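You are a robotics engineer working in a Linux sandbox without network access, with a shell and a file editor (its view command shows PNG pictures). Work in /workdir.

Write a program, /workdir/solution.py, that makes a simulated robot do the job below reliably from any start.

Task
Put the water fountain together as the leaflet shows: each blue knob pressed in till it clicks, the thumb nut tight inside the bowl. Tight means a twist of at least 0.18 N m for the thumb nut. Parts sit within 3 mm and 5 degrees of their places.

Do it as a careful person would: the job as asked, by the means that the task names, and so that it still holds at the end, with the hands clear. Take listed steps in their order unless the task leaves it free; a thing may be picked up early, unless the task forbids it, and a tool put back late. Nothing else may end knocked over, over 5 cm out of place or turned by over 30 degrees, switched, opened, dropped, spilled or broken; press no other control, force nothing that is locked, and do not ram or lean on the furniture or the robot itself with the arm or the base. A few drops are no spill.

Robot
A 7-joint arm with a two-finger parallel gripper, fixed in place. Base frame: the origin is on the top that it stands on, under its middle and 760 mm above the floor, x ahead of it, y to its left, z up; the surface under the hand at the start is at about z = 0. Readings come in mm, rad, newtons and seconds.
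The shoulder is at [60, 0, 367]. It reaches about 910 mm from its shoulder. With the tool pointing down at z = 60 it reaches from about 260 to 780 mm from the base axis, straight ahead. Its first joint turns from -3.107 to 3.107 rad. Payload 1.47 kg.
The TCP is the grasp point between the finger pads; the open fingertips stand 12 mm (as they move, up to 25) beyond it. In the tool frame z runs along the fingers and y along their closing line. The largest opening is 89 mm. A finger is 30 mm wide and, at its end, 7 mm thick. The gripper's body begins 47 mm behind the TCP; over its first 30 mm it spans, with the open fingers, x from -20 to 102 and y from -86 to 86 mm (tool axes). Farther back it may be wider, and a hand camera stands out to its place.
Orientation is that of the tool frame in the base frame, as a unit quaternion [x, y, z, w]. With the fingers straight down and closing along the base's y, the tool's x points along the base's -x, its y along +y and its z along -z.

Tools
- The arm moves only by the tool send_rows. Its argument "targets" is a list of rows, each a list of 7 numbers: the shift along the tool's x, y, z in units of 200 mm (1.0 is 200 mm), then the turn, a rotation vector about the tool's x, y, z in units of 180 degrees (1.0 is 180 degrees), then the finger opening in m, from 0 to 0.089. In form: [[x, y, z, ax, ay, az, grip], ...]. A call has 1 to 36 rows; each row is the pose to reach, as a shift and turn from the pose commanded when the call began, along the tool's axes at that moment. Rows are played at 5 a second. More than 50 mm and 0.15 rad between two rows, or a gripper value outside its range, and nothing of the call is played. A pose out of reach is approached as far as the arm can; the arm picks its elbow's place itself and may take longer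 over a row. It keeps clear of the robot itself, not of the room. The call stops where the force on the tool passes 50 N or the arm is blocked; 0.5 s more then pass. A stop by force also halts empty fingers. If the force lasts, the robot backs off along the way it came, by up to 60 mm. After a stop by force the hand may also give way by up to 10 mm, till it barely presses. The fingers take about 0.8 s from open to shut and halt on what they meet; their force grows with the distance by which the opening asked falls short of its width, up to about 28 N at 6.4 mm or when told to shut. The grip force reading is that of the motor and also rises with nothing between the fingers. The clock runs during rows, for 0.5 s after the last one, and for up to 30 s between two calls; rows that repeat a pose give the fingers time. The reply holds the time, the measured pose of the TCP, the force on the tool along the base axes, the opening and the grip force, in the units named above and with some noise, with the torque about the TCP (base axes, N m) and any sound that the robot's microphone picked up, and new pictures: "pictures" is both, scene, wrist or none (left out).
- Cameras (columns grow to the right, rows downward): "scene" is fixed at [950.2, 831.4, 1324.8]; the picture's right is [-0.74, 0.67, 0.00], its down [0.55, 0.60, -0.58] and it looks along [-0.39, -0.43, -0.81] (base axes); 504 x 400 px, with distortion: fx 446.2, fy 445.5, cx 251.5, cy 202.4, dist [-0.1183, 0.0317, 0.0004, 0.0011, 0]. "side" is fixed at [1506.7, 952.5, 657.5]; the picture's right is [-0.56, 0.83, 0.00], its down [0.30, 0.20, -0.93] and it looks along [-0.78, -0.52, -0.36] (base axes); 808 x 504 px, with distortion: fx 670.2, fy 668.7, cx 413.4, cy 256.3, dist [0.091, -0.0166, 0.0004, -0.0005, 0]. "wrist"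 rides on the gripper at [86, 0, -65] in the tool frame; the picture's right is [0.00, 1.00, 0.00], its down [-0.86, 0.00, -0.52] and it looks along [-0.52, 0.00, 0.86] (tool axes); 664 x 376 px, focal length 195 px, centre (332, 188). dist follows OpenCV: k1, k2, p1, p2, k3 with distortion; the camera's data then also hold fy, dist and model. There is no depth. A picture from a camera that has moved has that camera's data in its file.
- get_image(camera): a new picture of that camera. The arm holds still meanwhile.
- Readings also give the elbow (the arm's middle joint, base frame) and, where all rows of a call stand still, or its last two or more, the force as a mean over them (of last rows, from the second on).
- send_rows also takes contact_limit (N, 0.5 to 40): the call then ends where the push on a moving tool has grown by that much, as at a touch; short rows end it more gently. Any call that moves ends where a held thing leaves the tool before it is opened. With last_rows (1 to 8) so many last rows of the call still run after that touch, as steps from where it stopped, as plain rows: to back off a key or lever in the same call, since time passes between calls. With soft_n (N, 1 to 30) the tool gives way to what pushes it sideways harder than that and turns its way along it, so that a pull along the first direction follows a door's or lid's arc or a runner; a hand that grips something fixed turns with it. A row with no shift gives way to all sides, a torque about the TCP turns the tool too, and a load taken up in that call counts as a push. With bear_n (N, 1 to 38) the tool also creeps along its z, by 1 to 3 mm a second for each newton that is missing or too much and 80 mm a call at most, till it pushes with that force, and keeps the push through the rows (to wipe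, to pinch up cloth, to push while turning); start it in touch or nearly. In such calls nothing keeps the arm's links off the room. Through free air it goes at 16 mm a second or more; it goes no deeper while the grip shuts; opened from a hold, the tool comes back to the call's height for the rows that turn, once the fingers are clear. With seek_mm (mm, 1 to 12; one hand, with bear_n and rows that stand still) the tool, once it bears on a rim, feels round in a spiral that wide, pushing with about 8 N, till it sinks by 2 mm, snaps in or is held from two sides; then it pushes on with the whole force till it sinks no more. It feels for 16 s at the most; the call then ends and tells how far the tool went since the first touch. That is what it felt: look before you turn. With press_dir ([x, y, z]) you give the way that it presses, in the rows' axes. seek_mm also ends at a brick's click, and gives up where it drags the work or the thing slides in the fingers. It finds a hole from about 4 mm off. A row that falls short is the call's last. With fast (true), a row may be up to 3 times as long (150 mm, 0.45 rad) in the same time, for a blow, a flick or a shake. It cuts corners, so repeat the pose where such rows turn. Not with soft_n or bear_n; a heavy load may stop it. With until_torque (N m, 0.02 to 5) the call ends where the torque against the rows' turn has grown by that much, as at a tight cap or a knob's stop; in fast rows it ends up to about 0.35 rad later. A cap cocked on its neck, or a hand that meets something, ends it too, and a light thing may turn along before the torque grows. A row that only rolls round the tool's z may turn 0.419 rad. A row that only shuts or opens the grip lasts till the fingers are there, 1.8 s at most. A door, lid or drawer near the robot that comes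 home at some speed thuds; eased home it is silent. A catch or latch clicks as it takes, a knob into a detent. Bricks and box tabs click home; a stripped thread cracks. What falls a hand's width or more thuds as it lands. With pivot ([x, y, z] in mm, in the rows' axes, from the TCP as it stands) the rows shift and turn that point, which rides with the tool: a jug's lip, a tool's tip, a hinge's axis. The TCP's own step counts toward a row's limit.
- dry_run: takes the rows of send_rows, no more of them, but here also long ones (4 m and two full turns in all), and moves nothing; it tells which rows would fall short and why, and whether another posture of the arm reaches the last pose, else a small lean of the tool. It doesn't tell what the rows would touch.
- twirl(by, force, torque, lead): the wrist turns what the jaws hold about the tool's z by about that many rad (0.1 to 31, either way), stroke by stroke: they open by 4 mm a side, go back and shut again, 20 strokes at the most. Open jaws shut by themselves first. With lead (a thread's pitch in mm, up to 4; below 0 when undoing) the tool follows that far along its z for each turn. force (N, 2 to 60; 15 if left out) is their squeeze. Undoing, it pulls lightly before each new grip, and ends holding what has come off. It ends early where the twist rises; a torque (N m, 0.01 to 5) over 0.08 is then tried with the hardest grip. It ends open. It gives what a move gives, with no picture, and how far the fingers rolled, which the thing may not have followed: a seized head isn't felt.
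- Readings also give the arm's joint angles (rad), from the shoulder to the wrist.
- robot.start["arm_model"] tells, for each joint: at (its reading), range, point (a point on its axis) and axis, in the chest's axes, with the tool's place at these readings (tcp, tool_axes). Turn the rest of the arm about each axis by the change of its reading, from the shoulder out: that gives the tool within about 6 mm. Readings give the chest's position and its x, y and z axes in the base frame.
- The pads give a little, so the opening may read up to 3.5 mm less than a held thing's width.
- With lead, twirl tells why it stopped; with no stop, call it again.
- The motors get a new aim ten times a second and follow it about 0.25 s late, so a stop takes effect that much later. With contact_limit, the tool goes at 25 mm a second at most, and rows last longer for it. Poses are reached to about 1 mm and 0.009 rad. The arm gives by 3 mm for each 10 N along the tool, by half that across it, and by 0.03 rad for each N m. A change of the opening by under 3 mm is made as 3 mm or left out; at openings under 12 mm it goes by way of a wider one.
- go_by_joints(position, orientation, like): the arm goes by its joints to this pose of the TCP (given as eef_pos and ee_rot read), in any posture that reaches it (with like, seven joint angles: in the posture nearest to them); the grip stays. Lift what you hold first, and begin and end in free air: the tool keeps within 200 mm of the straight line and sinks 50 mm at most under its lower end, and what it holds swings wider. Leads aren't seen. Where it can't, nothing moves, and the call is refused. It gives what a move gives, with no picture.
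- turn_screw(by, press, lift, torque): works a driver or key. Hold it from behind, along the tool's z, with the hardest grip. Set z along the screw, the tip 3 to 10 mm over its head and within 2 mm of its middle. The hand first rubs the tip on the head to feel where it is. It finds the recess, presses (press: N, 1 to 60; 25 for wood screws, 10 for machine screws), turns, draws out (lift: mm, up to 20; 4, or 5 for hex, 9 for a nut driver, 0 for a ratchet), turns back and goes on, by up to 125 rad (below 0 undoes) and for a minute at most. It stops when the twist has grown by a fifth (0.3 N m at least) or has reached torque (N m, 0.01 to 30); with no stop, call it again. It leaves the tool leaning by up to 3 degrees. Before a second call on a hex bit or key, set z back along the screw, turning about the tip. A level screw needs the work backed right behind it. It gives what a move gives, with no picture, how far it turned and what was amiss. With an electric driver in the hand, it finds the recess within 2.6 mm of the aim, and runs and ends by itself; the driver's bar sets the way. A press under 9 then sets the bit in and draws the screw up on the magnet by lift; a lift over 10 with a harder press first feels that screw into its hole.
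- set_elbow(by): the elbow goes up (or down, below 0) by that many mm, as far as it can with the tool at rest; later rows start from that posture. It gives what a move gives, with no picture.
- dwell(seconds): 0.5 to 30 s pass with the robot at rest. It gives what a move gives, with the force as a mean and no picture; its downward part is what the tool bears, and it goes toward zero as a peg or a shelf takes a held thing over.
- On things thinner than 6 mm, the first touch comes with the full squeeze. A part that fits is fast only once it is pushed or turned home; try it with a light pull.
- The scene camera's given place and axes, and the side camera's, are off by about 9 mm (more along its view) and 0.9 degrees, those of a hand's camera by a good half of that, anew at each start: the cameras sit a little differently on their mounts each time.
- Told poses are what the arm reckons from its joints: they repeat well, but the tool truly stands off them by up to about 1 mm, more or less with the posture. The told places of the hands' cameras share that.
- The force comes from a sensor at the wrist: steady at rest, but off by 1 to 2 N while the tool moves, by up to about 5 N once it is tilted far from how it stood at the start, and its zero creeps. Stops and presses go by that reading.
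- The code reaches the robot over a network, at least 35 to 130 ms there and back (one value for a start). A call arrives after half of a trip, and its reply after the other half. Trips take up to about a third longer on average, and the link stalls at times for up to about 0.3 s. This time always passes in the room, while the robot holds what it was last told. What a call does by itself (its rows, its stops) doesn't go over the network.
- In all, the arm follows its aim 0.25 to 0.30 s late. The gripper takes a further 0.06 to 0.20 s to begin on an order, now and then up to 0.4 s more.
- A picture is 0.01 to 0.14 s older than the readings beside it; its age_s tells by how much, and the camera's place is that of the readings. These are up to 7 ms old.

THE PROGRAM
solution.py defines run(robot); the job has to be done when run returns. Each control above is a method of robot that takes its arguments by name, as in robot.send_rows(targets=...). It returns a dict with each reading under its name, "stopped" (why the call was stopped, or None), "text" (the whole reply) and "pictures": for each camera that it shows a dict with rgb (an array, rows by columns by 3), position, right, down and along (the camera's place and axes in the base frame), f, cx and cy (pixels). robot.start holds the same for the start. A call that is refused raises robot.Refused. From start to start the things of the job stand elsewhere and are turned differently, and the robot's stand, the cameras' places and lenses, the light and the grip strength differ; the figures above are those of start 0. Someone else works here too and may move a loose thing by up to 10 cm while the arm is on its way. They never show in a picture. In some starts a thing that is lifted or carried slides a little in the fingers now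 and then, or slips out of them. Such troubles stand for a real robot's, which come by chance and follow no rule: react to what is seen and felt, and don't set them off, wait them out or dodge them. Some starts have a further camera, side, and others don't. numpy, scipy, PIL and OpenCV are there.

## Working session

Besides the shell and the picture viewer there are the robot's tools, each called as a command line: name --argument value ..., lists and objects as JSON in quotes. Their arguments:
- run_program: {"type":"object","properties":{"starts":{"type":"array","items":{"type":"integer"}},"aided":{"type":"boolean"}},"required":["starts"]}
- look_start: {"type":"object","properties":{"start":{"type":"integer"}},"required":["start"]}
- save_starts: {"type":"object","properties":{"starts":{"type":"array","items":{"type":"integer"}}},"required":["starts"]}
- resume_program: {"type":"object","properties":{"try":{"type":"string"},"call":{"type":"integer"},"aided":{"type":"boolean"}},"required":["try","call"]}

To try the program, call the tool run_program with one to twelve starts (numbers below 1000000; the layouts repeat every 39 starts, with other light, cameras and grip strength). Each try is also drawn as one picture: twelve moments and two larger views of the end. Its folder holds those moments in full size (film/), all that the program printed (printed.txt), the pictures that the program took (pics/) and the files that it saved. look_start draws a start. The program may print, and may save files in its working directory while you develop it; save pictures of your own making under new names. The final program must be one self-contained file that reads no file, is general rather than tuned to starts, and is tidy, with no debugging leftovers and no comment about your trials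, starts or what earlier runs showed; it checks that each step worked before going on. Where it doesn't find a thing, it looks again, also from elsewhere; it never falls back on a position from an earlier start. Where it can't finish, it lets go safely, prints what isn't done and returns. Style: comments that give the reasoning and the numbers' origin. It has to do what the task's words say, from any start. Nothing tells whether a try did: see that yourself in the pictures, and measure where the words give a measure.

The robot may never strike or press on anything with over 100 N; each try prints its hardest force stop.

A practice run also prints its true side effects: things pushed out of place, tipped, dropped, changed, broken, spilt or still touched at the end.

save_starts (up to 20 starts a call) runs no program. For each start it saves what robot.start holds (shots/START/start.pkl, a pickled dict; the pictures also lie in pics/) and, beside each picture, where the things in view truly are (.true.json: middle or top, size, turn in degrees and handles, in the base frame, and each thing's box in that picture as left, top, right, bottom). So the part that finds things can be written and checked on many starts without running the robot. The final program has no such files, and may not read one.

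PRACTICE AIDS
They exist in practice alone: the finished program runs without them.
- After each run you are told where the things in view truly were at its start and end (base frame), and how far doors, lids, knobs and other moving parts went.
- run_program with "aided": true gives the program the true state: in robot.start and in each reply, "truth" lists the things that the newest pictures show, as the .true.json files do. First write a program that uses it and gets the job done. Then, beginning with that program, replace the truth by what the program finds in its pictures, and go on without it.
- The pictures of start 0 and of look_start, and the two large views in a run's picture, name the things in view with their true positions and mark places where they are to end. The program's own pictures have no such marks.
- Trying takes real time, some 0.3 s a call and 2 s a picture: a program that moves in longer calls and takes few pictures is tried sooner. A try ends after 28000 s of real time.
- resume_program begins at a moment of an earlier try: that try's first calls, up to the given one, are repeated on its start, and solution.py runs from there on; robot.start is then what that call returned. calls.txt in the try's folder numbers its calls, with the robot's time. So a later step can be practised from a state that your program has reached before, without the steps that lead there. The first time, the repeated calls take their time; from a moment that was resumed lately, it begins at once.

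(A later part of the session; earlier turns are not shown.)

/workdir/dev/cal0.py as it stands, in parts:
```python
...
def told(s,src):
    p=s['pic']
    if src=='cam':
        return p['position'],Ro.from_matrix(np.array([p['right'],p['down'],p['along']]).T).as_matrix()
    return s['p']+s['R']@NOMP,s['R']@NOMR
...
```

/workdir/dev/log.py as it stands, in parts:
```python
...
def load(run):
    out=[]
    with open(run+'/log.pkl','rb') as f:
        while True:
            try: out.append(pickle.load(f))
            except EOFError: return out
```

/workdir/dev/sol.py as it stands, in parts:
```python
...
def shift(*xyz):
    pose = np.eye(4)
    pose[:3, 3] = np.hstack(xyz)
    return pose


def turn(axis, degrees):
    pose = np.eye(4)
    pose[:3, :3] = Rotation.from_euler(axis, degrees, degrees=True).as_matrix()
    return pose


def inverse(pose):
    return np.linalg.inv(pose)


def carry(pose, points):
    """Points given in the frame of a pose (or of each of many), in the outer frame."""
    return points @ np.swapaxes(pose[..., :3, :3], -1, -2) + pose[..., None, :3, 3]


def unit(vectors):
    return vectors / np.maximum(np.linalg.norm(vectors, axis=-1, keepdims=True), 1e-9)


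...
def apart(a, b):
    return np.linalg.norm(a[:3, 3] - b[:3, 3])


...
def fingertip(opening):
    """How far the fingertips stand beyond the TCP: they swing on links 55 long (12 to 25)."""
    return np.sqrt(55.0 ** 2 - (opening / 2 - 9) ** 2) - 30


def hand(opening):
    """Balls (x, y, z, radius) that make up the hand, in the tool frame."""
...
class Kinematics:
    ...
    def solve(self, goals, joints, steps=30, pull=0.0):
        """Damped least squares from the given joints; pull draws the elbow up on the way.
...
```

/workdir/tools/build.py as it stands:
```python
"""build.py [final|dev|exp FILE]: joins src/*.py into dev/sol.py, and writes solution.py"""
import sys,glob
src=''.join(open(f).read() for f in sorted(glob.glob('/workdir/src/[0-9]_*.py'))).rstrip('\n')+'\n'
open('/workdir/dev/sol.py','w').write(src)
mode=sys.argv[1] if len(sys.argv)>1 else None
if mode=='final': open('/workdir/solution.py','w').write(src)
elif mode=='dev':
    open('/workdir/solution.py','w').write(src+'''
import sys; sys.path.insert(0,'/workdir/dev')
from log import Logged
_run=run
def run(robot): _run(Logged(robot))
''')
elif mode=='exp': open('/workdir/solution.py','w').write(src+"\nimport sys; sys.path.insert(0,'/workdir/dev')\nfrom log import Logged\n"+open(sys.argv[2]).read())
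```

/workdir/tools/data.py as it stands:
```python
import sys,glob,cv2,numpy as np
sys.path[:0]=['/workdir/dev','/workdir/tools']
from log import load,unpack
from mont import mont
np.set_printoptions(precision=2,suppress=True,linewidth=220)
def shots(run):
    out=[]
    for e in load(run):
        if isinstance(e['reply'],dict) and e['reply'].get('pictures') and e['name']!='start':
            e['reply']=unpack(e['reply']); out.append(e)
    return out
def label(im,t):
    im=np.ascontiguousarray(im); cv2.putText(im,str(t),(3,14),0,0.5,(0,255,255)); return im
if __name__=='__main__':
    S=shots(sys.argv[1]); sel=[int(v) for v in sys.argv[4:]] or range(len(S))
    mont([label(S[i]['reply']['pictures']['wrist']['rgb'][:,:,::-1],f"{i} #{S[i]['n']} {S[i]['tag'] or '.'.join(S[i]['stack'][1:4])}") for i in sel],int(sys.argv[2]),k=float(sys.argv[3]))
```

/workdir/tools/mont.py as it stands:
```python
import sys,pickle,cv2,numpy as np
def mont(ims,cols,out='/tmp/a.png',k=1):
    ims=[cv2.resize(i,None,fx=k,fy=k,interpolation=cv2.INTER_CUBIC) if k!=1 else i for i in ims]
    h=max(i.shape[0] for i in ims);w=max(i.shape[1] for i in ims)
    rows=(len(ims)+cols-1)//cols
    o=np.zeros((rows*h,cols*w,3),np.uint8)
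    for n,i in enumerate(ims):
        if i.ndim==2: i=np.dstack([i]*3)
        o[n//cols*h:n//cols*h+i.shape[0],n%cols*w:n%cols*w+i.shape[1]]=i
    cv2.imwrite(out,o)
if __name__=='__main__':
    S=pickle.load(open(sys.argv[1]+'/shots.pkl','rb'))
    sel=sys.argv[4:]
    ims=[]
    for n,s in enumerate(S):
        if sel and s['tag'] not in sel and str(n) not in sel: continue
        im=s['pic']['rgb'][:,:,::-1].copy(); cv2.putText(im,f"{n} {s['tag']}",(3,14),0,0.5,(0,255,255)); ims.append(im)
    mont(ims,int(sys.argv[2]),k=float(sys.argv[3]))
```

```bash
cd /workdir; cat >> tools/data.py <<'E'
E
cat > tools/crop.py <<'E'
import sys; sys.path.insert(0,'/workdir/tools')
from data import *
import pickle
from scipy.spatial.transform import Rotation as Ro
REF=pickle.load(open('/workdir/dev/ref_mount.pkl','rb'))
def camera(e,th):
    p=e['reply']['pictures']['wrist']; R=np.array([p['right'],p['down'],p['along']]).T
    return np.array(p['position'])+R@th[:3],R@Ro.from_rotvec(th[3:6]/300).as_matrix()
def crop(e,th,X,half,out):
    c,R=camera(e,th); Y=(X-c)@R; uv=Y[:2]/Y[2]*195.3+[331.5,187.5]; r=half*195.3/Y[2]
    k=out/(2*r); M=np.array([[k,0,out/2-k*uv[0]],[0,k,out/2-k*uv[1]]])
    return cv2.warpAffine(e['reply']['pictures']['wrist']['rgb'][:,:,::-1],M,(out,out),flags=cv2.INTER_CUBIC)
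def near(e,name):
    c=np.array(e['reply']['pictures']['wrist']['position'])
    L=[t for t in e['reply']['truth'] if t['name']==name]
    return min(L,key=lambda t:np.linalg.norm(np.array(t['centre'][:2])-c[:2])) if L else None
if __name__=='__main__':
    rows=[]
    for run in sorted(REF)[:14:2]+sorted(REF)[1:6:2]:
        S=shots(run); th=REF[run]; F=[e for e in S if e['tag']=='foot']
        f=np.array(near(F[0],'fountain foot')['centre'][:2])
        col=[crop(F[1],th,np.r_[f,125],32,200),crop(F[0],th,np.r_[f,130],42,200)]
        for n,h,z in(('tap cross',35,38),('cork washer',35,8),('thumb nut',40,15),('tap knob',30,12),('glass bowl',80,75),('ice sieve',80,16),('domed lid',80,20)):
            e=[e for e in S if e['tag']==n][0]; col.append(crop(e,th,np.r_[near(e,n)['centre'][:2],z],h,200))
        rows.append(np.vstack(col))
    cv2.imwrite('/tmp/a.png',np.hstack(rows))
E
python tools/crop.py
```

```text
(no output)
```

View /tmp/a.png

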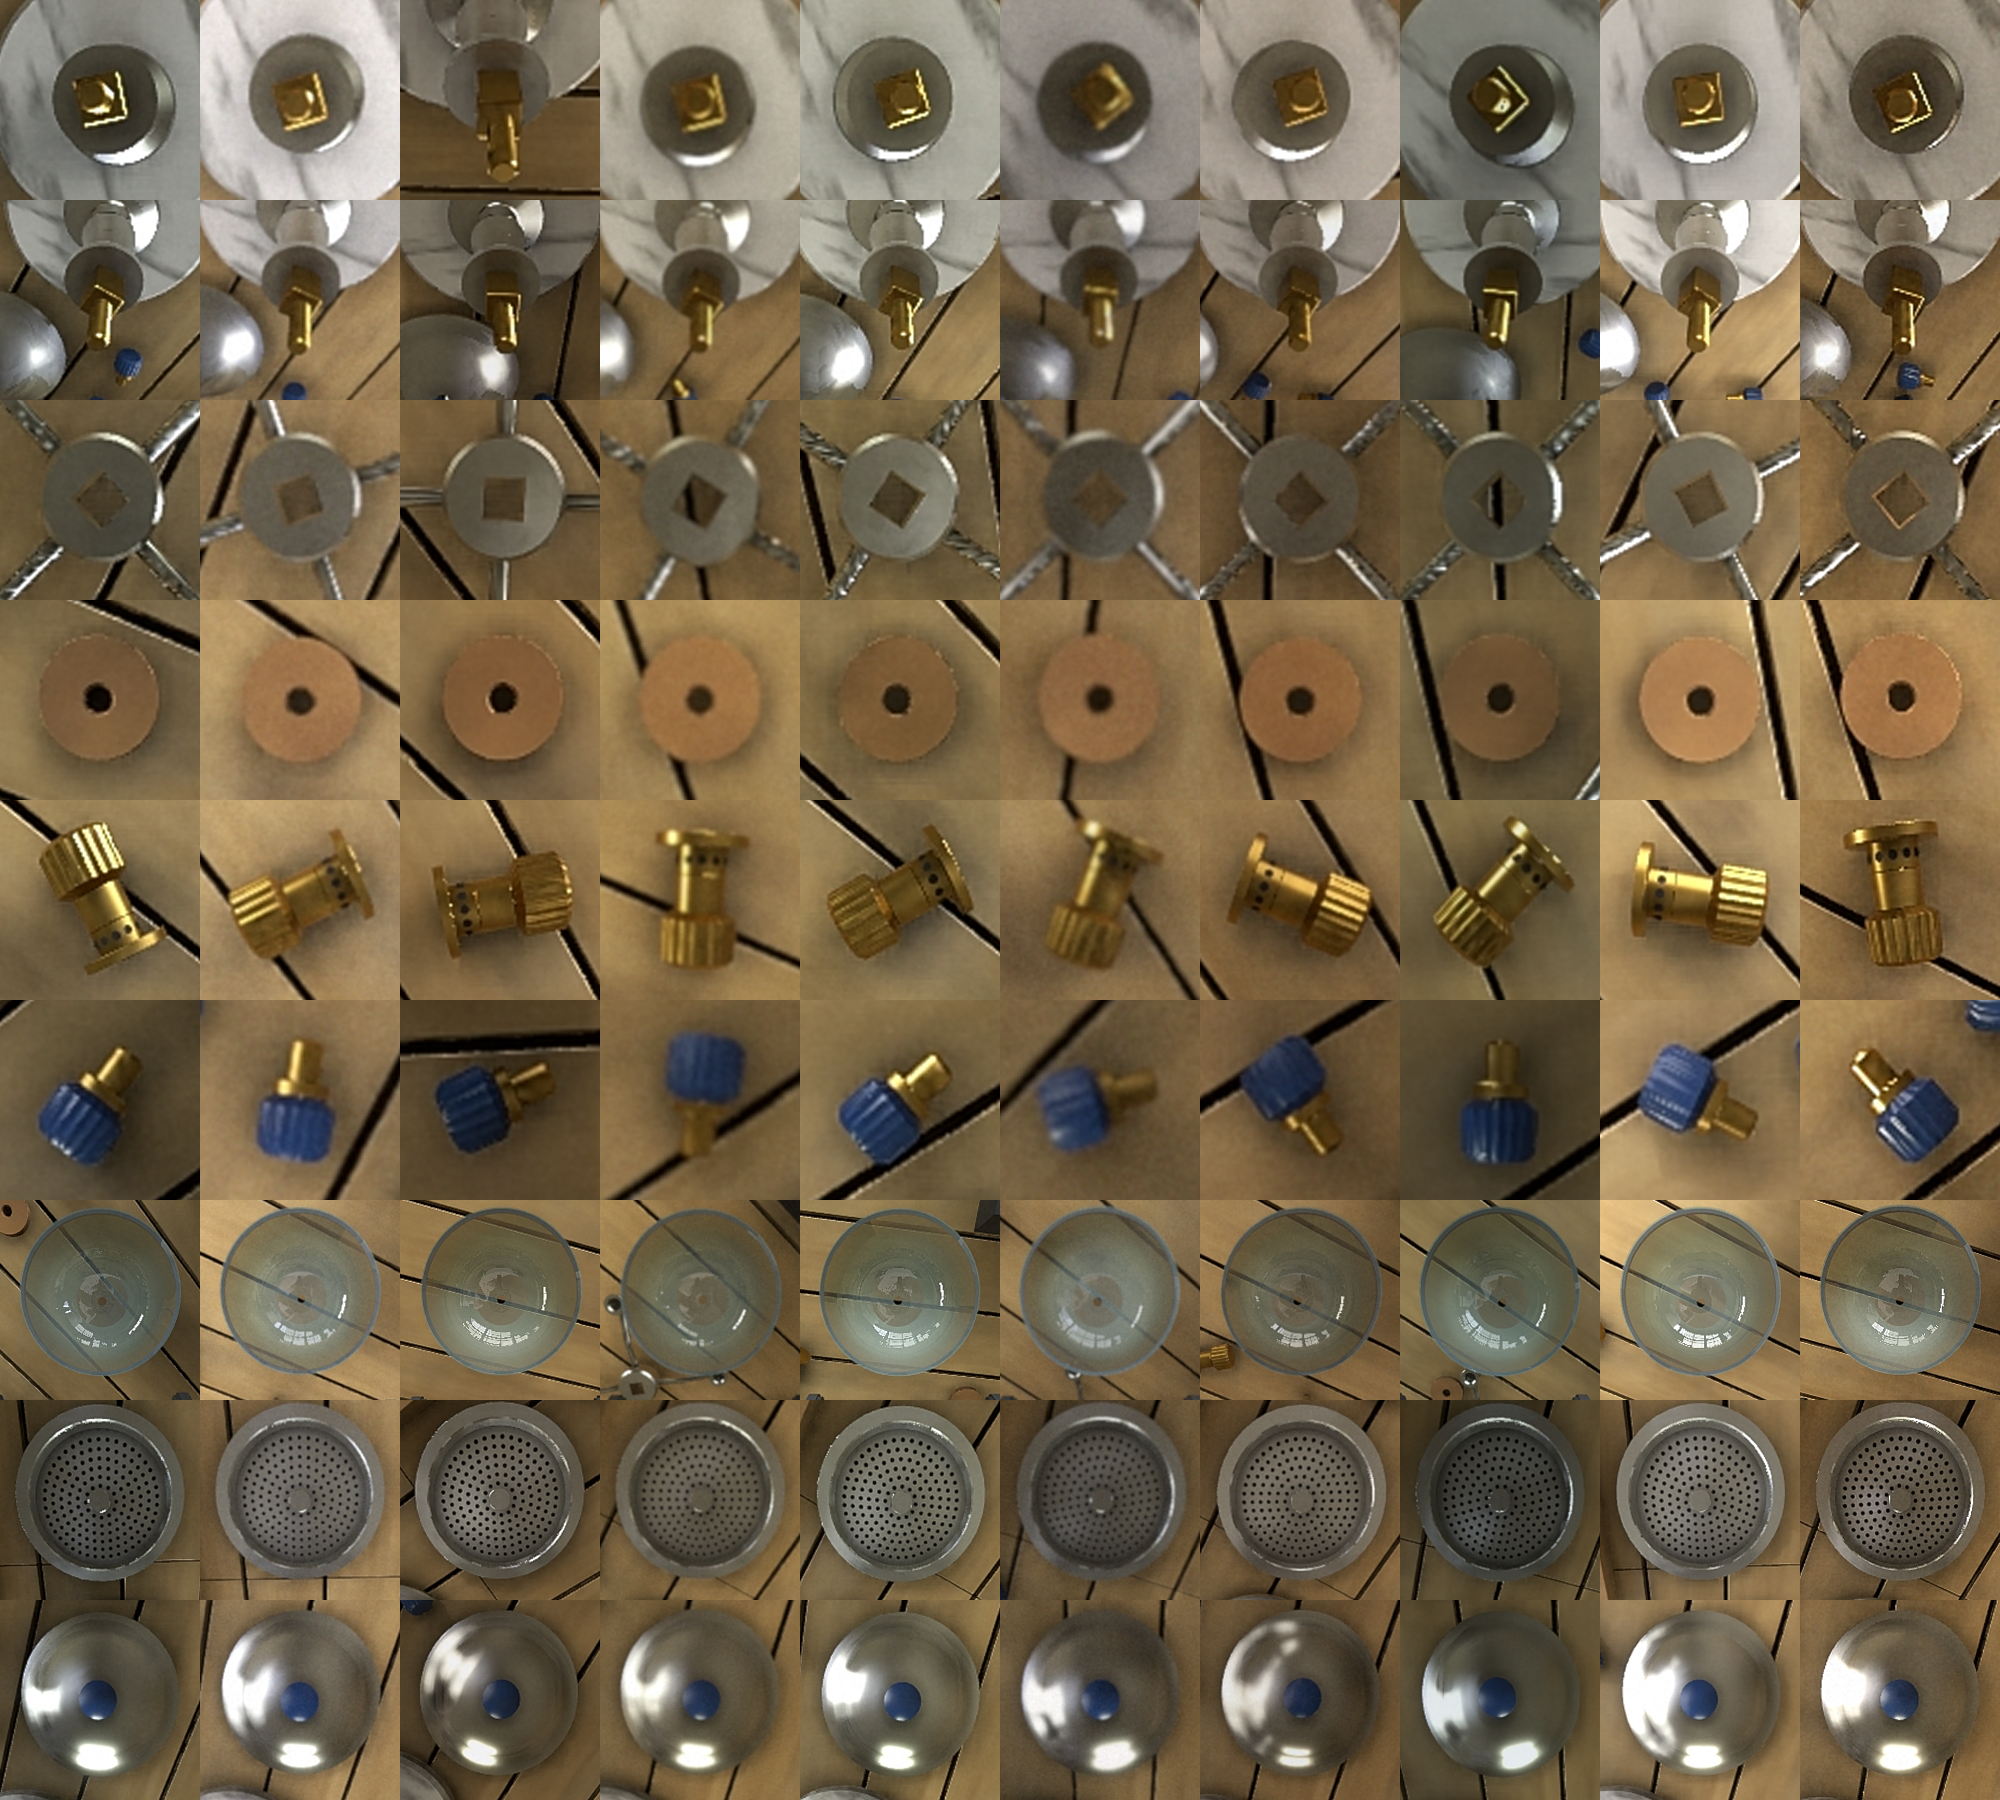

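```bash
cd /workdir; cat > /tmp/t.py <<'E'
import sys; sys.path.insert(0,'/workdir/tools')
from crop import *
def chan(rgb):
    rgb=cv2.GaussianBlur(rgb.astype(np.float32),(0,0),0.6)
    px=rgb[:260:3,::3].reshape(-1,3); warm=np.log((px[:,0]+1)/(px[:,2]+1))
    m=(warm>np.percentile(warm,60))&(warm<np.percentile(warm,90))
    wood=px[m].mean(0)
    n=rgb/wood; lum=rgb.sum(2)/wood.sum()
    u=(n[...,2]-(n[...,0]+n[...,1])/2)/(lum+.15); v=(n[...,0]-n[...,1])/(lum+.15)
    return u,v,lum,wood
ims=[]
for run in sorted(REF):
    S=shots(run); th=REF[run]; F=[e for e in S if e['tag']=='foot']
    def val(e,X,r=1):
        u,v,l,w=chan(e['reply']['pictures']['wrist']['rgb']); c,R=camera(e,th); Y=(X-c)@R; x,y=np.round(Y[:2]/Y[2]*195.3+[331.5,187.5]).astype(int)
        return '(%5.2f %5.2f %3.1f)'%tuple(np.median(k[y-r:y+r+1,x-r:x+r+1]) for k in(u,v,l))
    def at(n,d,z,tag=None,r=2):
        e=[e for e in S if e['tag']==(tag or n)][0]; return val(e,np.r_[np.array(near(e,n)['centre'][:2])+d,z],r)
    print(run[-2:],chan(F[0]['reply']['pictures']['wrist']['rgb'])[3].round(),'marble',at('fountain foot',[0,55],20,'foot'),'hub',at('tap cross',[14,0],38),'cork',at('cork washer',[12,0],8),'nut',at('thumb nut',0,20,r=5),'bowl',at('glass bowl',[45,0],50),'lidk',at('domed lid',0,65))
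for run in ['runs/011_start40','runs/011_start45','runs/011_start50']:
    S=shots(run)
    for e in (S[2],[e for e in S if e['tag']=='cork washer'][0]):
        rgb=e['reply']['pictures']['wrist']['rgb']; u,v,l,w=chan(rgb)
        ims+=[rgb[:300,:,::-1],np.clip(100+u[:300]*120,0,255).astype(np.uint8),np.clip(128+v[:300]*500,0,255).astype(np.uint8)]
mont(ims,3)
E
python /tmp/t.py
```

```text
44 [113.  95.  62.] marble ( 0.21 -0.09 0.6) hub ( 0.25 -0.11 0.8) cork (-0.08  0.10 1.0) nut (-0.37  0.07 0.6) bowl ( 0.47 -0.21 1.1) lidk ( 1.16 -0.29 0.5)
47 [106.  89.  56.] marble (-0.25  0.02 0.5) hub ( 0.27 -0.10 0.7) cork (-0.09  0.11 0.8) nut (-0.42  0.08 0.5) bowl ( 0.48 -0.20 1.5) lidk ( 1.23 -0.31 0.5)
66 [156. 128.  85.] marble ( 0.29 -0.09 0.7) hub ( 0.24 -0.09 0.7) cork (-0.11  0.11 0.9) nut (-0.38  0.09 0.5) bowl ( 0.35 -0.17 1.1) lidk ( 1.22 -0.30 0.5)
39 [172. 139.  90.] marble ( 0.31 -0.11 0.8) hub ( 0.29 -0.11 0.8) cork (-0.05  0.10 0.9) nut (-0.35  0.07 0.6) bowl ( 0.41 -0.17 1.3) lidk ( 1.19 -0.30 0.6)
40 [105.  82.  49.] marble (-0.44  0.08 0.5) hub ( 0.35 -0.12 0.9) cork (-0.09  0.11 0.8) nut (-0.39  0.07 0.5) bowl ( 0.50 -0.21 1.4) lidk ( 1.24 -0.30 0.5)
41 [128.  99.  59.] marble ( 0.19 -0.06 0.7) hub ( 0.25 -0.09 0.7) cork (-0.08  0.11 0.8) nut (-0.36  0.07 0.6) bowl ( 0.57 -0.23 1.9) lidk ( 1.19 -0.29 0.5)
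42 [143. 114.  69.] marble ( 0.25 -0.08 0.6) hub ( 0.30 -0.11 0.7) cork (-0.09  0.11 0.9) nut (-0.38  0.07 0.6) bowl ( 0.37 -0.18 1.0) lidk ( 1.23 -0.31 0.5)
43 [135. 112.  74.] marble ( 0.27 -0.09 0.8) hub ( 0.29 -0.10 0.8) cork (-0.08  0.10 0.9) nut (-0.38  0.07 0.6) bowl ( 0.49 -0.20 1.0) lidk ( 1.17 -0.30 0.6)
45 [139. 115.  72.] marble ( 0.34 -0.12 0.9) hub ( 0.33 -0.12 0.9) cork (-0.10  0.10 0.8) nut (-0.39  0.08 0.5) bowl ( 0.53 -0.21 1.5) lidk ( 1.16 -0.30 0.5)
46 [173. 136.  85.] marble (-0.45  0.13 0.4) hub ( 0.28 -0.09 0.8) cork (-0.12  0.12 0.9) nut (-0.36  0.09 0.5) bowl ( 0.34 -0.15 1.0) lidk ( 1.31 -0.33 0.6)
48 [122.  97.  62.] marble (-0.12 -0.02 0.7) hub ( 0.26 -0.10 0.6) cork (-0.05  0.10 0.9) nut (-0.37  0.07 0.5) bowl ( 0.48 -0.19 1.4) lidk ( 1.22 -0.33 0.5)
49 [139. 113.  75.] marble ( 0.08 -0.05 0.5) hub ( 0.29 -0.12 0.8) cork (-0.10  0.11 0.9) nut (-0.37  0.07 0.5) bowl ( 0.38 -0.18 1.2) lidk ( 1.14 -0.29 0.7)
50 [114.  87.  53.] marble ( 0.53 -0.16 1.6) hub ( 0.31 -0.12 0.9) cork (-0.11  0.11 0.9) nut (-0.43  0.08 0.5) bowl ( 0.39 -0.17 1.1) lidk ( 1.27 -0.31 0.6)
51 [105.  87.  55.] marble ( 0.22 -0.08 0.6) hub ( 0.26 -0.10 0.7) cork (-0.05  0.09 1.2) nut (-0.44  0.10 0.4) bowl ( 0.39 -0.18 1.0) lidk ( 1.26 -0.31 0.6)
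52 [160. 125.  77.] marble ( 0.22 -0.08 0.6) hub ( 0.27 -0.10 0.8) cork (-0.09  0.10 1.0) nut (-0.43  0.10 0.5) bowl ( 0.31 -0.15 1.1) lidk ( 1.21 -0.30 0.5)
```

View /tmp/a.png

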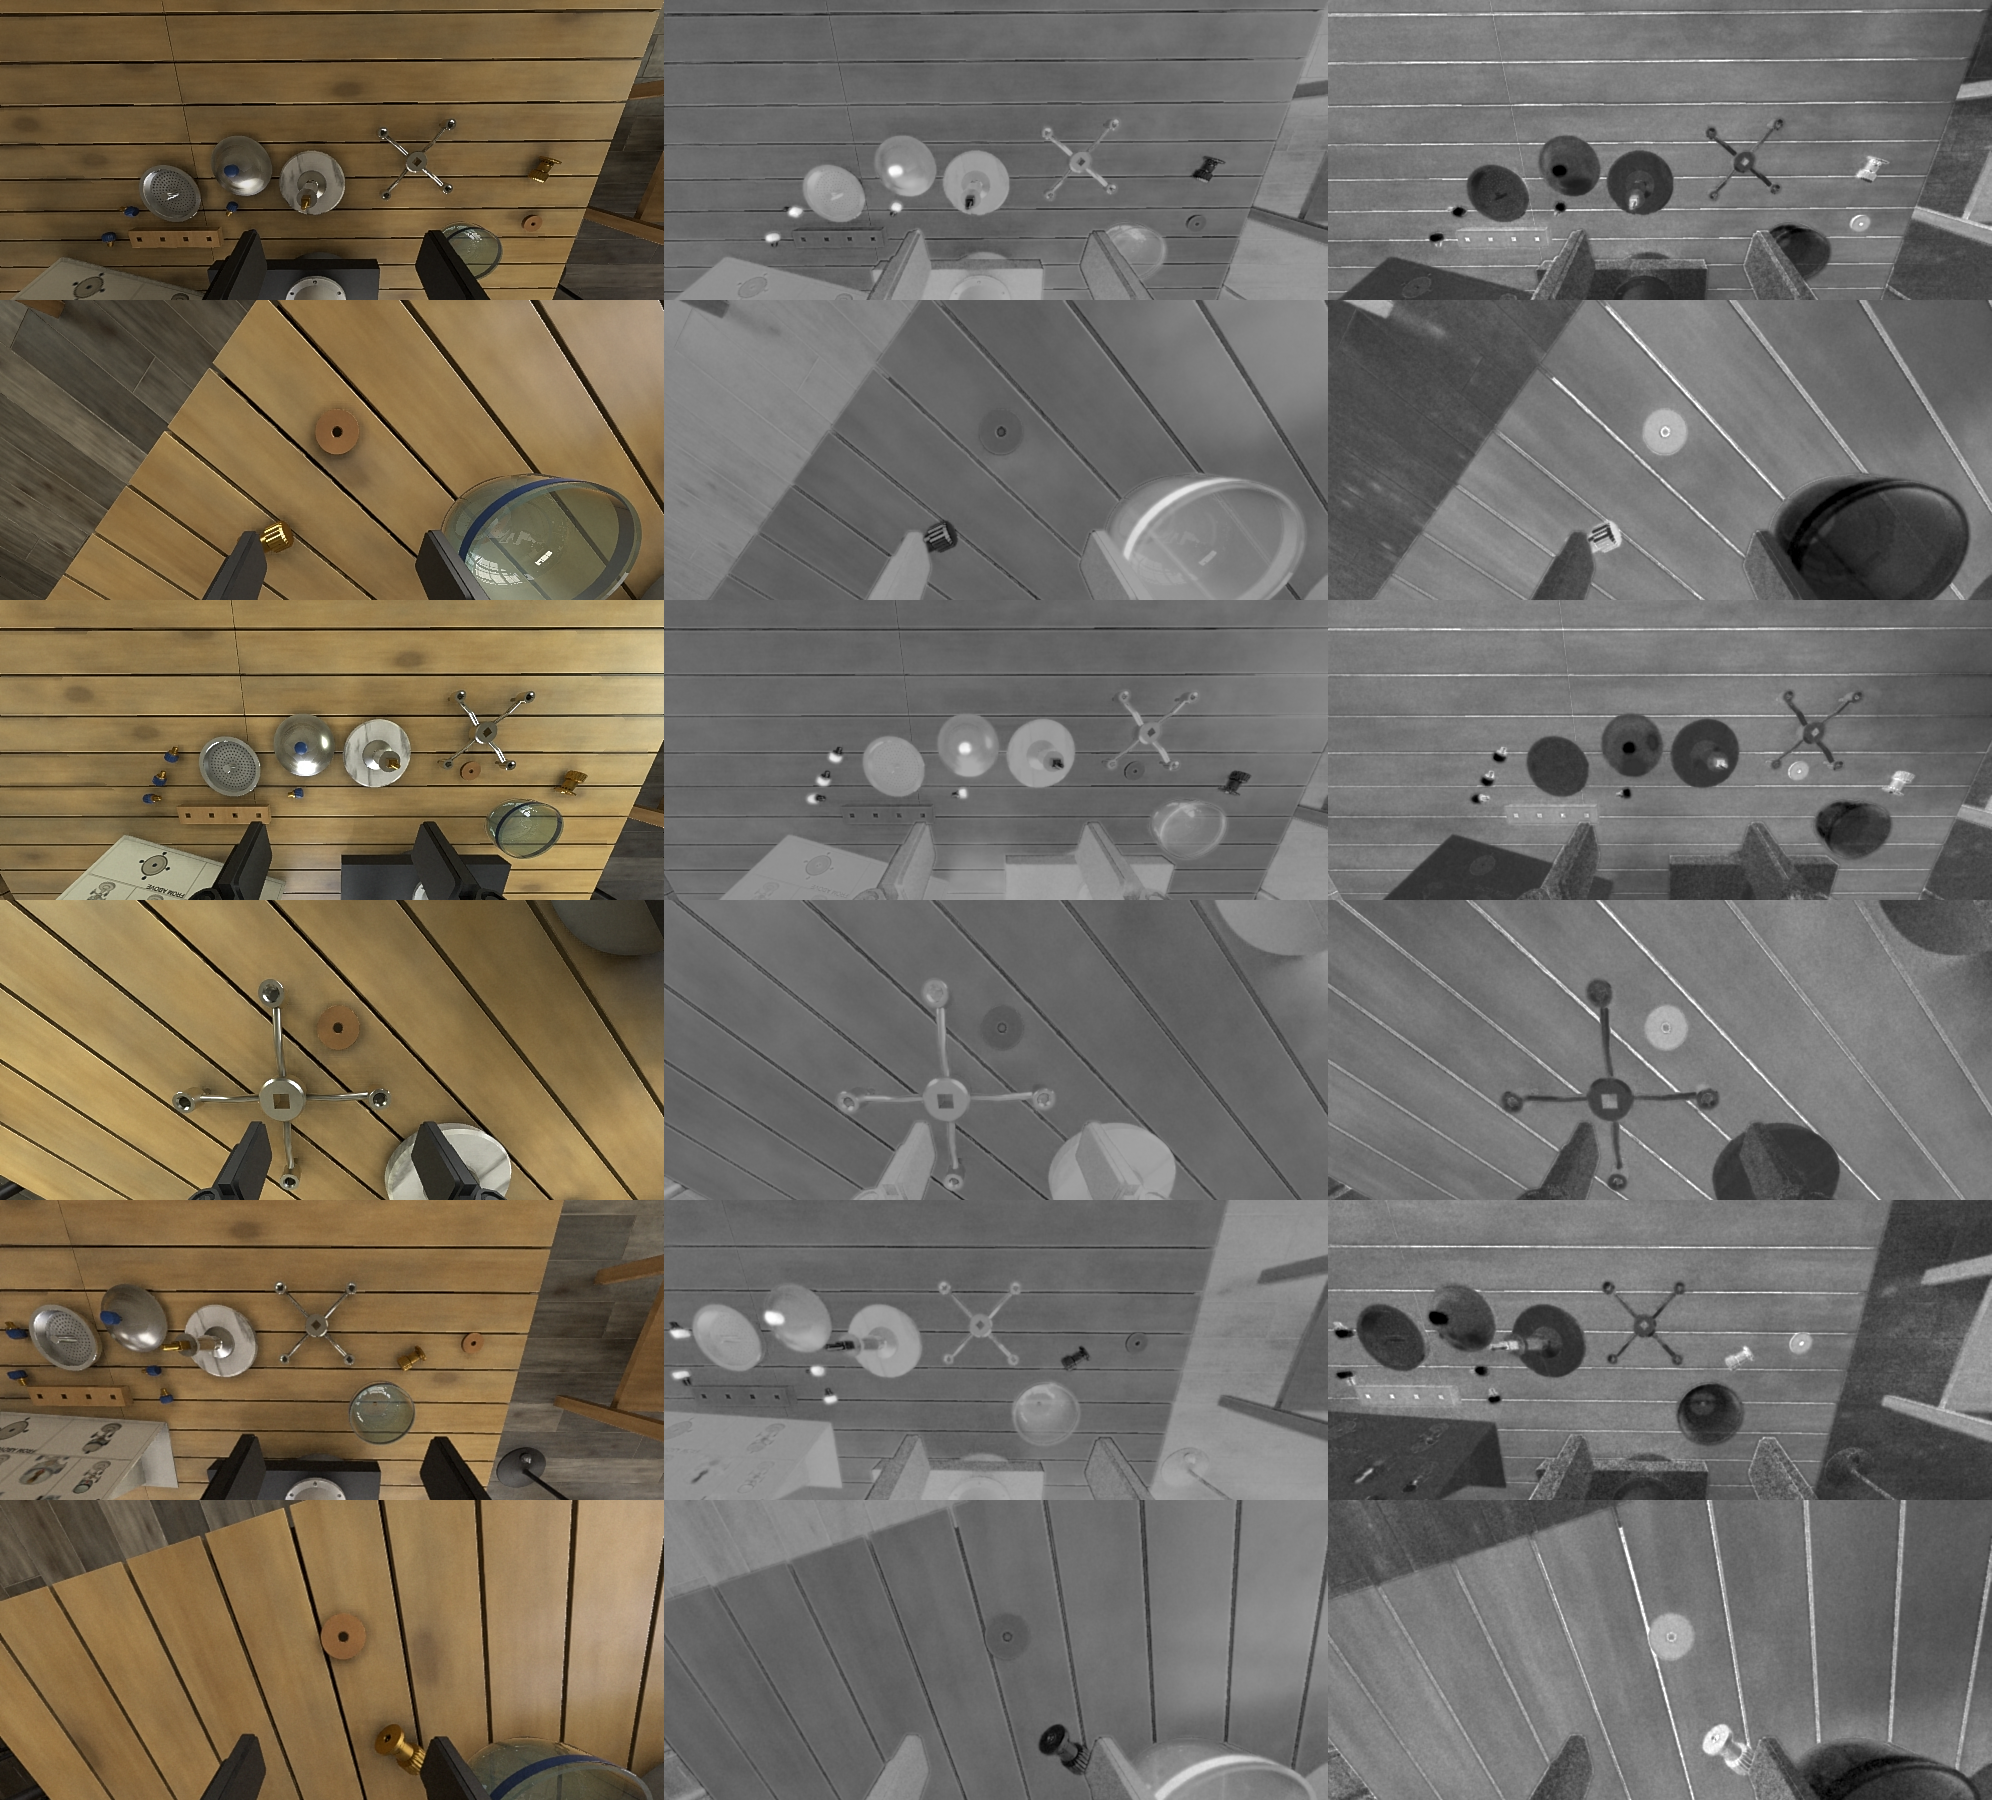

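```bash
cd /workdir
cat > src/3_see.py <<'E'

# ---------------------------------------------------------------------------------- sight

CAMERA_AT = np.array([86.0, 0.0, -65.0])        # in the tool frame


def wood_colour(picture):
    """The table's colour in this light: the mean of the warmer, but not the warmest, pixels."""
    pixels = cv2.blur(picture["rgb"], (3, 3))[:220:3, ::3].reshape(-1, 3) + 1.0
    warmth = pixels[:, 0] / pixels[:, 2]
    low, high = np.percentile(warmth, [55, 90])
    wood = pixels[(warmth >= low) & (warmth <= high)].mean(0)
    return wood / wood.sum()


class View:
    """One picture of the hand camera, with the places of the camera and the fingers."""

    def __init__(self, picture, tool, opening, wood, mount):
        self.told = shift(picture["position"])
        self.told[:3, :3] = Rotation.from_matrix(np.transpose(
            [picture["right"], picture["down"], picture["along"]])).as_matrix()
        self.camera, self.tool, self.opening = self.told @ mount, tool, opening
        self.focal, self.middle = picture["f"], np.array([picture["cx"], picture["cy"]]) - 0.5
        rgb = cv2.GaussianBlur(picture["rgb"].astype(np.float32), (0, 0), 0.6)
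        self.size = np.array(rgb.shape[1::-1])
        # Colours are taken against the wood's, which cancels the light's cast. The floor
        # under the brightness keeps the noise of dark pixels, as between the planks, small.
        self.light = rgb.sum(2) + 0.15 * np.percentile(rgb.sum(2), 70)
        red, green, blue = np.moveaxis(rgb / wood.astype(np.float32) / self.light[..., None], 2, 0)
        self.cool, rosy = blue - (red + green) / 2, red - green
        # Each level is 0 on wood and about 1 on its material. Measured (cool, rosy): steel,
        # marble and glass (0.3, -0.1), blue (1.2, -0.3), brass (-0.4, 0.1), cork (-0.1, 0.1).
        shade = np.log(self.light)
        self.levels = {"grey": (self.cool - 2 * rosy) / 0.45,
                       "blue": (self.cool - 0.5) / 0.5,
                       "brass": (-self.cool - 0.08) / 0.22,
                       "cork": (rosy + 0.2 * np.minimum(self.cool, 0) - 0.01) / 0.06,
                       "dark": (cv2.GaussianBlur(shade, (0, 0), 10) - shade) / 0.5}
        self.shares = {}

    def share(self, colour, blur):
        """How much of each pixel's neighbourhood has this colour, from 0 to 1."""
        if (colour, blur) not in self.shares:
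            level = np.clip(self.levels[colour], 0, 1)
            self.shares[colour, blur] = cv2.GaussianBlur(level, (0, 0), blur)
        return self.shares[colour, blur]

    def project(self, points):
        local = (points - self.camera[:3, 3]) @ self.camera[:3, :3]
        return local[..., :2] / np.maximum(local[..., 2:], 1) * self.focal + self.middle

    def shows(self, points):
        """Which points lie in the picture and not behind the hand."""
        pixels = self.project(points)
        seen = ((pixels > 3) & (pixels < self.size - 4)).all(-1)
        seen &= (points - self.camera[:3, 3]) @ self.camera[:3, 2] > 20
        eye = (self.camera[:3, 3] - self.tool[:3, 3]) @ self.tool[:3, :3]
        rays = (points - self.camera[:3, 3]) @ self.tool[:3, :3]
        for x in np.linspace(-16, 16, 7):       # where each ray passes through the fingers' width
            part = (x - eye[0]) / np.minimum(rays[..., 0], -1e-6)
            aside = np.abs(eye[1] + part * rays[..., 1]) - self.opening / 2
            back = fingertip(self.opening) - eye[2] - part * rays[..., 2]
            thick = np.interp(back, [8, 12, 34, 55], [9, 13, 14, 45])
            seen &= (part > 1) | (back < -2) | ((back < 48) & ((aside < -1.5) | (aside > thick)))
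        return seen

    def steepness(self, points):
        return -unit(points - self.camera[:3, 3])[..., 2]


def sample(image, pixels):
    """An image's values at an (n, m, 2) array of places."""
    return cv2.remap(image, pixels.astype(np.float32), None, cv2.INTER_LINEAR,
                     borderMode=cv2.BORDER_REPLICATE)


def table_grid(step, height=0.0):
    """Points over the part of the table that the arm works on."""
    x, y = np.meshgrid(np.arange(40, 780, step), np.arange(-700, 860, step), indexing="ij")
    return np.dstack([x, y, np.full(x.shape, height)]).astype(float)


def nudge(amounts):
    """The pose for a small shift (mm) and rotation vector (degrees)."""
    pose = shift(amounts[:3])
    pose[:3, :3] = Rotation.from_rotvec(amounts[3:], degrees=True).as_matrix()
    return pose


def calibrate(views):
    """Finds how the camera truly sits on the hand, which is up to about 10 mm off the told.

    Laid onto the table, all pictures must show the planks and their grain in the same places.
    That takes pictures from two heights and with the hand turned both ways.
    """
    mount, bare = np.eye(4), []
    for view in views:
        other = (np.abs(cv2.medianBlur(view.cool, 5) - 0.03) > 0.17).astype(np.uint8)
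        other = cv2.dilate(cv2.morphologyEx(other, cv2.MORPH_OPEN, np.ones((5, 5))), np.ones((13, 13)))
        bare.append(1 - other.astype(np.float32))
    for step, blur in [(6, 1.7)] * 4 + [(4, 1.2)] * 2 + [(2.5, 1.0)] * 3:
        grid, shades, weights, effects = table_grid(step), [], [], []
        grid = grid[grid[:, 0, 0] > 160][:, np.abs(grid[0, :, 1] - 100) < 520]
        for view, wood in zip(views, bare):
            view.camera = view.told @ mount
            pixels, rays = view.project(grid), grid - view.camera[:3, 3]
            smooth = cv2.GaussianBlur(view.light, (0, 0), 0.5 * step * view.focal / view.camera[2, 3])
            flat = sample(smooth, pixels)
            shade = cv2.GaussianBlur(flat, (0, 0), blur) / cv2.GaussianBlur(flat, (0, 0), 3 * blur)
            usable = view.shows(grid) & (view.steepness(grid) > 0.6) & (sample(wood, pixels) > 0.99)
            by_x, by_y = np.gradient(shade, step)
            slope = np.dstack([by_x, by_y, -(by_x * rays[..., 0] + by_y * rays[..., 1]) / rays[..., 2]])
            axes = view.camera[:3, :3]
            effects.append(-np.dstack([slope @ axes, np.radians(np.cross(rays, slope) @ axes)]))
            weights.append(cv2.erode(usable.astype(np.float32), np.ones((7, 7))))
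            shades.append(shade)
        shades, weights, effects = np.array(shades), np.array(weights), np.array(effects)
        for _ in range(2):                      # the second time, what disagrees counts less
            misfit = shades - (weights * shades).sum(0) / (weights.sum(0) + 1e-6)
            weights = weights / (1 + (misfit / 0.14) ** 2)
        effects -= (weights[..., None] * effects).sum(0) / (weights.sum(0)[..., None] + 1e-6)
        used = weights > 0
        weighted = effects[used].T * weights[used]
        mount = mount @ nudge(-1.3 * np.linalg.solve(weighted @ effects[used] + 1e-4 * np.eye(6),
                                                     weighted @ misfit[used]))
    for view in views:
        view.camera = view.told @ mount
    return mount


def lathe(*profile, at=np.eye(4)):
    """Corner points of a convex turned piece, from its (radius, height) pairs."""
    around = np.radians(np.arange(0, 360, 6))
    return carry(at, np.array([(r * np.cos(a), r * np.sin(a), z) for r, z in profile for a in around]))


def block(half_x, half_y, bottom, top, at=np.eye(4)):
    return carry(at, np.array(list(itertools.product((-half_x, half_x), (-half_y, half_y), (bottom, top)))))


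def outline(pieces, pose, view):
    """Visible points on the outlines of convex pieces: colour, place, pixel, outward normal."""
    drawn = []
    for colour, corners in pieces:
        points = carry(pose, corners)
        pixels = view.project(points)
        order = cv2.convexHull(pixels.astype(np.float32), returnPoints=False)[:, 0]
        ring = np.append(order, order[0])
        sides = np.diff(pixels[ring], axis=0)
        normals = unit(sides[:, ::-1] * [1, -1])
        run = np.append(0, np.cumsum(np.linalg.norm(sides, axis=1)))
        count = int(np.clip(run[-1] / 2.5, 12, 110))
        at = (np.arange(count) + 0.5) * run[-1] / count
        places = np.stack([np.interp(at, run, points[ring, k]) for k in range(3)], 1)
        drawn.append((colour, np.linalg.norm(points.mean(0) - view.camera[:3, 3]), pixels[order],
                      normals, places, normals[np.searchsorted(run, at).clip(1, len(order)) - 1]))
    found = []
    for piece in drawn:
        colour, distance, _, _, places, outward = piece
        pixels, keep = view.project(places), view.shows(places)
        for other in drawn:
            if other is not piece and (other[0] == colour or other[1] < distance):
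                beyond = (pixels + outward) @ other[3].T - (other[2] * other[3]).sum(1)
                keep &= beyond.max(1) > 0
        if colour and keep.any():
            found.append((colour, places[keep], pixels[keep], outward[keep]))
    return found


class Edges:
    """A part's outline points of one colour in one view, and how they move with the part."""

    def __init__(self, view, colour, outlines, frame):
        self.view, self.colour = view, colour
        places, self.pixels, self.outward = (
            np.vstack([found[k] for found in outlines if found[0] == colour]) for k in (1, 2, 3))
        axes = frame[:3, :3].T
        moves = [np.broadcast_to(axis, places.shape) for axis in axes]
        moves += [np.radians(np.cross(axis, places - frame[:3, 3])) for axis in axes]
        self.rates = (view.project(places + 0.01 * np.array(moves)) - self.pixels) / 0.01

    def contrast(self, trials, blur):
        """For each trial move, how much more of the colour lies inside than outside."""
        pixels = self.pixels + np.tensordot(trials, self.rates, 1)
        share, aside = self.view.share(self.colour, blur), self.outward * (1.5 * blur + 0.5)
        return (sample(share, pixels - aside) - sample(share, pixels + aside)).sum(1)

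    def offsets(self, reach):
        """How far out the picture's edge lies from each point (pixels), and its strength."""
        steps = np.arange(-reach, reach + 0.01, 0.25)
        pixels = self.pixels[:, None] + steps[:, None] * self.outward[:, None]
        level, aside = self.view.levels[self.colour], self.outward[:, None] * 0.75
        drop = np.maximum(sample(level, pixels - aside) - sample(level, pixels + aside), 0)
        peak = np.maximum(drop - 0.6 * drop.max(1, keepdims=True), 0) + 1e-9
        return peak @ steps / peak.sum(1), np.minimum(drop.max(1) / 0.4, 1)


def edges_of(pieces, pose, views, frame):
    found = []
    for view in views:
        outlines = outline(pieces, pose, view)
        found += [Edges(view, colour, outlines, frame) for colour in sorted({o[0] for o in outlines})]
    return found


def match(edges, trials, blur):
    """The mean contrast at each trial move, about 0.5 to 1 for a part that is there.

    Each colour counts alike, so that a small piece can tell similar parts apart.
    """
    groups = [[e for e in edges if e.colour == colour] for colour in sorted({e.colour for e in edges})]
    scores = [sum(e.contrast(trials, blur) for e in group) / (sum(len(e.pixels) for e in group) + 4)
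              for group in groups]
    return np.mean(scores, 0) if scores else np.zeros(len(trials))


TRIALS = np.vstack([np.zeros(6), np.random.default_rng(0).uniform(-1, 1, (3000, 6))])


def fit(pieces, pose, views, frame, spans, polish=True):
    """Moves a pose until the pieces' outlines lie on the pictures' edges; returns it and its match.

    It may shift along and turn about the frame's axes, by about the six spans (mm, degrees).
    """
    spans, moved = np.array(spans, float), np.zeros(6)
    trials = TRIALS[:int(min(len(TRIALS), 8 ** np.count_nonzero(spans)))] * spans

    def current():
        return frame @ nudge(moved) @ inverse(frame) @ pose

    def edges():
        return edges_of(pieces, current(), views, frame @ shift(moved[:3]))

    for scale, blur in ((1, 2.0), (0.35, 1.0)):
        moved += scale * trials[match(edges(), scale * trials, blur).argmax()]
    for reach in (3, 2.5, 2, 2) if polish else ():
        # Least squares across the edges. The spans hold what the pictures leave open.
        stiffness = np.diag(4 / np.maximum(spans, 1e-4) ** 2)
        pull = -stiffness @ moved
        for group in edges():
            offset, strength = group.offsets(reach)
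            across = (group.rates * group.outward).sum(-1)
            weighted = across * strength / (1 + (offset / (0.4 * reach)) ** 2)
            stiffness, pull = stiffness + weighted @ across.T, pull + weighted @ offset
        moved += np.linalg.solve(stiffness, pull)
    return current(), match(edges(), np.zeros((1, 6)), 0.7)[0]

E
cat > tools/ds.py <<'E'
import sys,time,os; sys.path.insert(0,'/workdir/tools')
os.system('python /workdir/tools/build.py')
from data import *
import pickle, sol
from sol import *
NAMES={'fountain foot':'foot','tap cross':'cross','cork washer':'washer','glass bowl':'bowl','ice sieve':'sieve','domed lid':'lid','tap knob':'knob','thumb nut':'nut','knob holder':'holder','leaflet':'leaflet'}
def toolpose(r):
    T=shift(r['eef_pos']); T[:3,:3]=Rotation.from_quat(r['ee_rot']).as_matrix(); return T
def views(run,mount=None):
    S=shots(run); wood=np.mean([wood_colour(e['reply']['pictures']['wrist']) for e in S[:4]],0); V=[]
    if mount is None:
        try: mount=pickle.load(open(run+'/mount.pkl','rb'))
        except: mount=np.eye(4)
    for e in S:
        r=e['reply']; v=View(r['pictures']['wrist'],toolpose(r),r['width'],wood,mount); v.tag=NAMES.get(e['tag'],e['tag']); v.truth=r.get('truth'); v.rgb=r['pictures']['wrist']['rgb']; v.n=e['n']; v.stack=e['stack']; V.append(v)
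    return V
def vec(M): return np.r_[M[:3,3],Rotation.from_matrix(M[:3,:3]).as_rotvec()*300]
RUNS=sorted(glob.glob('/workdir/runs/01[01]_*'))
def truepose(t):
    k=NAMES[t['name']]; c=np.array(t['centre'],float); y=t['yaw']
    if k=='knob':
        if t['tilt']<45: return shift(c[:2],c[2]-17)
        return shift(c[:2],11.3)@turn('z',y)@turn('y',-90)@shift(0,0,-17)
    if k=='nut':
        if t['tilt']<45: return shift(c[:2],c[2]-24.5)
        return shift(c)@turn('z',y+90)@turn('y',-t['tilt'])@shift(0,0,-24.5)
    if k=='leaflet': return shift(c[:2],0)@turn('z',y)@shift(0,-96.5,0)
    if k=='holder': return shift(c[:2],0)@turn('z',y+90)
    return shift(c[:2],max(0,c[2]-t['size'][2]/2-.5))@turn('z',y)
def nearest(v,kind):
    L=[t for t in v.truth if NAMES[t['name']]==kind]
    return truepose(min(L,key=lambda t:np.linalg.norm(np.array(t['centre'][:2])-v.camera[:2,3])))
def overlay(v,pieces,pose,X,half,out=300):
    uv=v.project(np.array([X]))[0]; r=half*v.focal/((X-v.camera[:3,3])@v.camera[:3,2]); k=out/(2*r)
    M=np.array([[k,0,out/2-k*uv[0]],[0,k,out/2-k*uv[1]]])
    im=cv2.warpAffine(v.rgb[:,:,::-1],M,(out,out),flags=cv2.INTER_CUBIC); im=((im/255.)**.75*255).astype(np.uint8)
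    for c,_,px,n in outline(pieces,pose,v):
        for p in px: cv2.circle(im,tuple(int(round(x)) for x in (M@np.r_[p,1])*16),14,{'grey':(0,255,0),'blue':(0,255,255),'brass':(255,0,255),'dark':(0,0,255)}.get(c,(255,255,0)),-1,cv2.LINE_AA,4)
    return im
E
cat > /tmp/t.py <<'E'
import sys; sys.path.insert(0,'/workdir/tools')
from ds import *
REF=pickle.load(open('dev/ref_mount.pkl','rb'))
for run in RUNS:
    V=views(run,np.eye(4)); ref=REF[run[9:]]
    W=np.array([wood_colour(dict(rgb=v.rgb)) for v in V]); t=time.time()
    full=calibrate([v for v in V if v.tag in('survey','foot','table','cross','washer','nut','sieve')]); pickle.dump(full,open(run+'/mount.pkl','wb'))
    F=[v for v in V if v.tag=='foot']; t=time.time()
    a=calibrate(V[:4]+F); dt=time.time()-t
    b=calibrate(V[:4]+[v for v in V if v.tag=='table'])
    print(run[-2:],len(F),W.std(0)*100,'ref-full',ref-vec(full),'foot',vec(a)-vec(full),'table',vec(b)-vec(full),round(dt,1))
E
python /tmp/t.py
```

```text
44 6 [0.24 0.03 0.26] ref-full [ 0.02 -0.05 -0.02 -0.03  0.03 -0.03] foot [ 0.16 -0.31  0.4  -0.16 -0.09 -0.04] table [-0.01  0.58  2.46  2.1  -0.19 -0.08] 1.2
47 5 [0.33 0.06 0.31] ref-full [ 0.01 -0.06  0.01 -0.02  0.05 -0.04] foot [-0.18  0.12  0.01  0.03  0.2   0.02] table [-0.26  0.78  5.04  3.96  0.14  0.01] 1.0
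66 6 [0.23 0.07 0.2 ] ref-full [-0.04 -0.04 -0.01 -0.01  0.02  0.01] foot [ 0.03 -0.09  0.25 -0.03 -0.04  0.02] table [-0.19  1.45  6.47  5.25 -0.01  0.03] 1.1
39 6 [0.27 0.09 0.23] ref-full [-0.01 -0.04  0.09  0.03  0.06  0.  ] foot [-0.15 -0.14  0.55  0.02  0.15  0.05] table [ 0.02  0.36  1.17  1.04 -0.   -0.03] 1.2
40 3 [0.44 0.08 0.43] ref-full [ 0.09  0.26  0.13  0.1   0.01 -0.02] foot [ 0.19 -0.65  2.04 -0.69 -0.01 -0.05] table [ 0.02  0.11  0.61  0.43  0.05 -0.01] 0.8
41 5 [0.32 0.09 0.27] ref-full [0.04 0.03 0.07 0.04 0.02 0.01] foot [ 0.07 -0.09  0.77  0.05 -0.03 -0.04] table [ 0.24  0.6   5.65  4.69 -0.3  -0.15] 1.0
42 5 [0.24 0.09 0.19] ref-full [ 0.21  0.05  0.01  0.01 -0.07 -0.16] foot [-0.45 -0.76  2.1  -0.54  0.33  0.05] table [-0.05  0.17  0.38  0.48  0.28  0.05] 1.1
43 5 [0.18 0.06 0.16] ref-full [ 0.02 -0.07 -0.03 -0.03  0.01 -0.01] foot [-0.11 -0.32  0.67 -0.07  0.1   0.01] table [0.02 1.01 2.91 2.61 0.07 0.02] 1.0
45 5 [0.22 0.05 0.22] ref-full [ 0.09  0.15  0.05  0.01 -0.06 -0.11] foot [-0.24 -0.34  1.03 -0.24  0.15  0.05] table [-0.21  0.68  0.74  0.79  0.31  0.08] 1.0
46 4 [0.4  0.14 0.3 ] ref-full [ 0.19 -0.25 -0.09 -0.09 -0.04 -0.09] foot [ 0.03  0.5   0.15  0.37  0.01 -0.05] table [ 0.18 -0.24 -1.02 -0.63 -0.07 -0.07] 0.9
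48 5 [0.28 0.09 0.23] ref-full [-0.   -0.02  0.01 -0.04  0.01  0.01] foot [-0.26  0.03  0.04 -0.    0.14  0.05] table [0.04 0.39 0.9  0.75 0.11 0.04] 1.0
49 5 [0.3  0.09 0.26] ref-full [-0.23  0.09  0.1   0.1   0.01  0.19] foot [ 0.34  0.38 -0.15  0.31 -0.34 -0.01] table [ 0.15 -0.07 -0.18 -0.16 -0.56 -0.12] 1.0
50 6 [0.24 0.06 0.22] ref-full [ 0.11 -0.07 -0.08  0.02  0.01 -0.1 ] foot [-0.23  0.22  0.35  0.25  0.2  -0.04] table [ 0.12  0.42  2.17  2.01  0.19 -0.12] 1.0
51 5 [0.27 0.07 0.26] ref-full [ 0.01 -0.12  0.1   0.03  0.03 -0.02] foot [-0.16  0.19 -0.89  0.03  0.13 -0.  ] table [-0.12  0.28  1.03  0.8   0.26  0.02] 1.0
52 5 [0.22 0.09 0.17] ref-full [ 0.02 -0.09  0.17  0.13  0.02  0.02] foot [ 0.14  0.28 -1.25  0.1  -0.08 -0.05] table [ 0.23  1.15  4.83  3.64 -0.26 -0.13] 1.0
```

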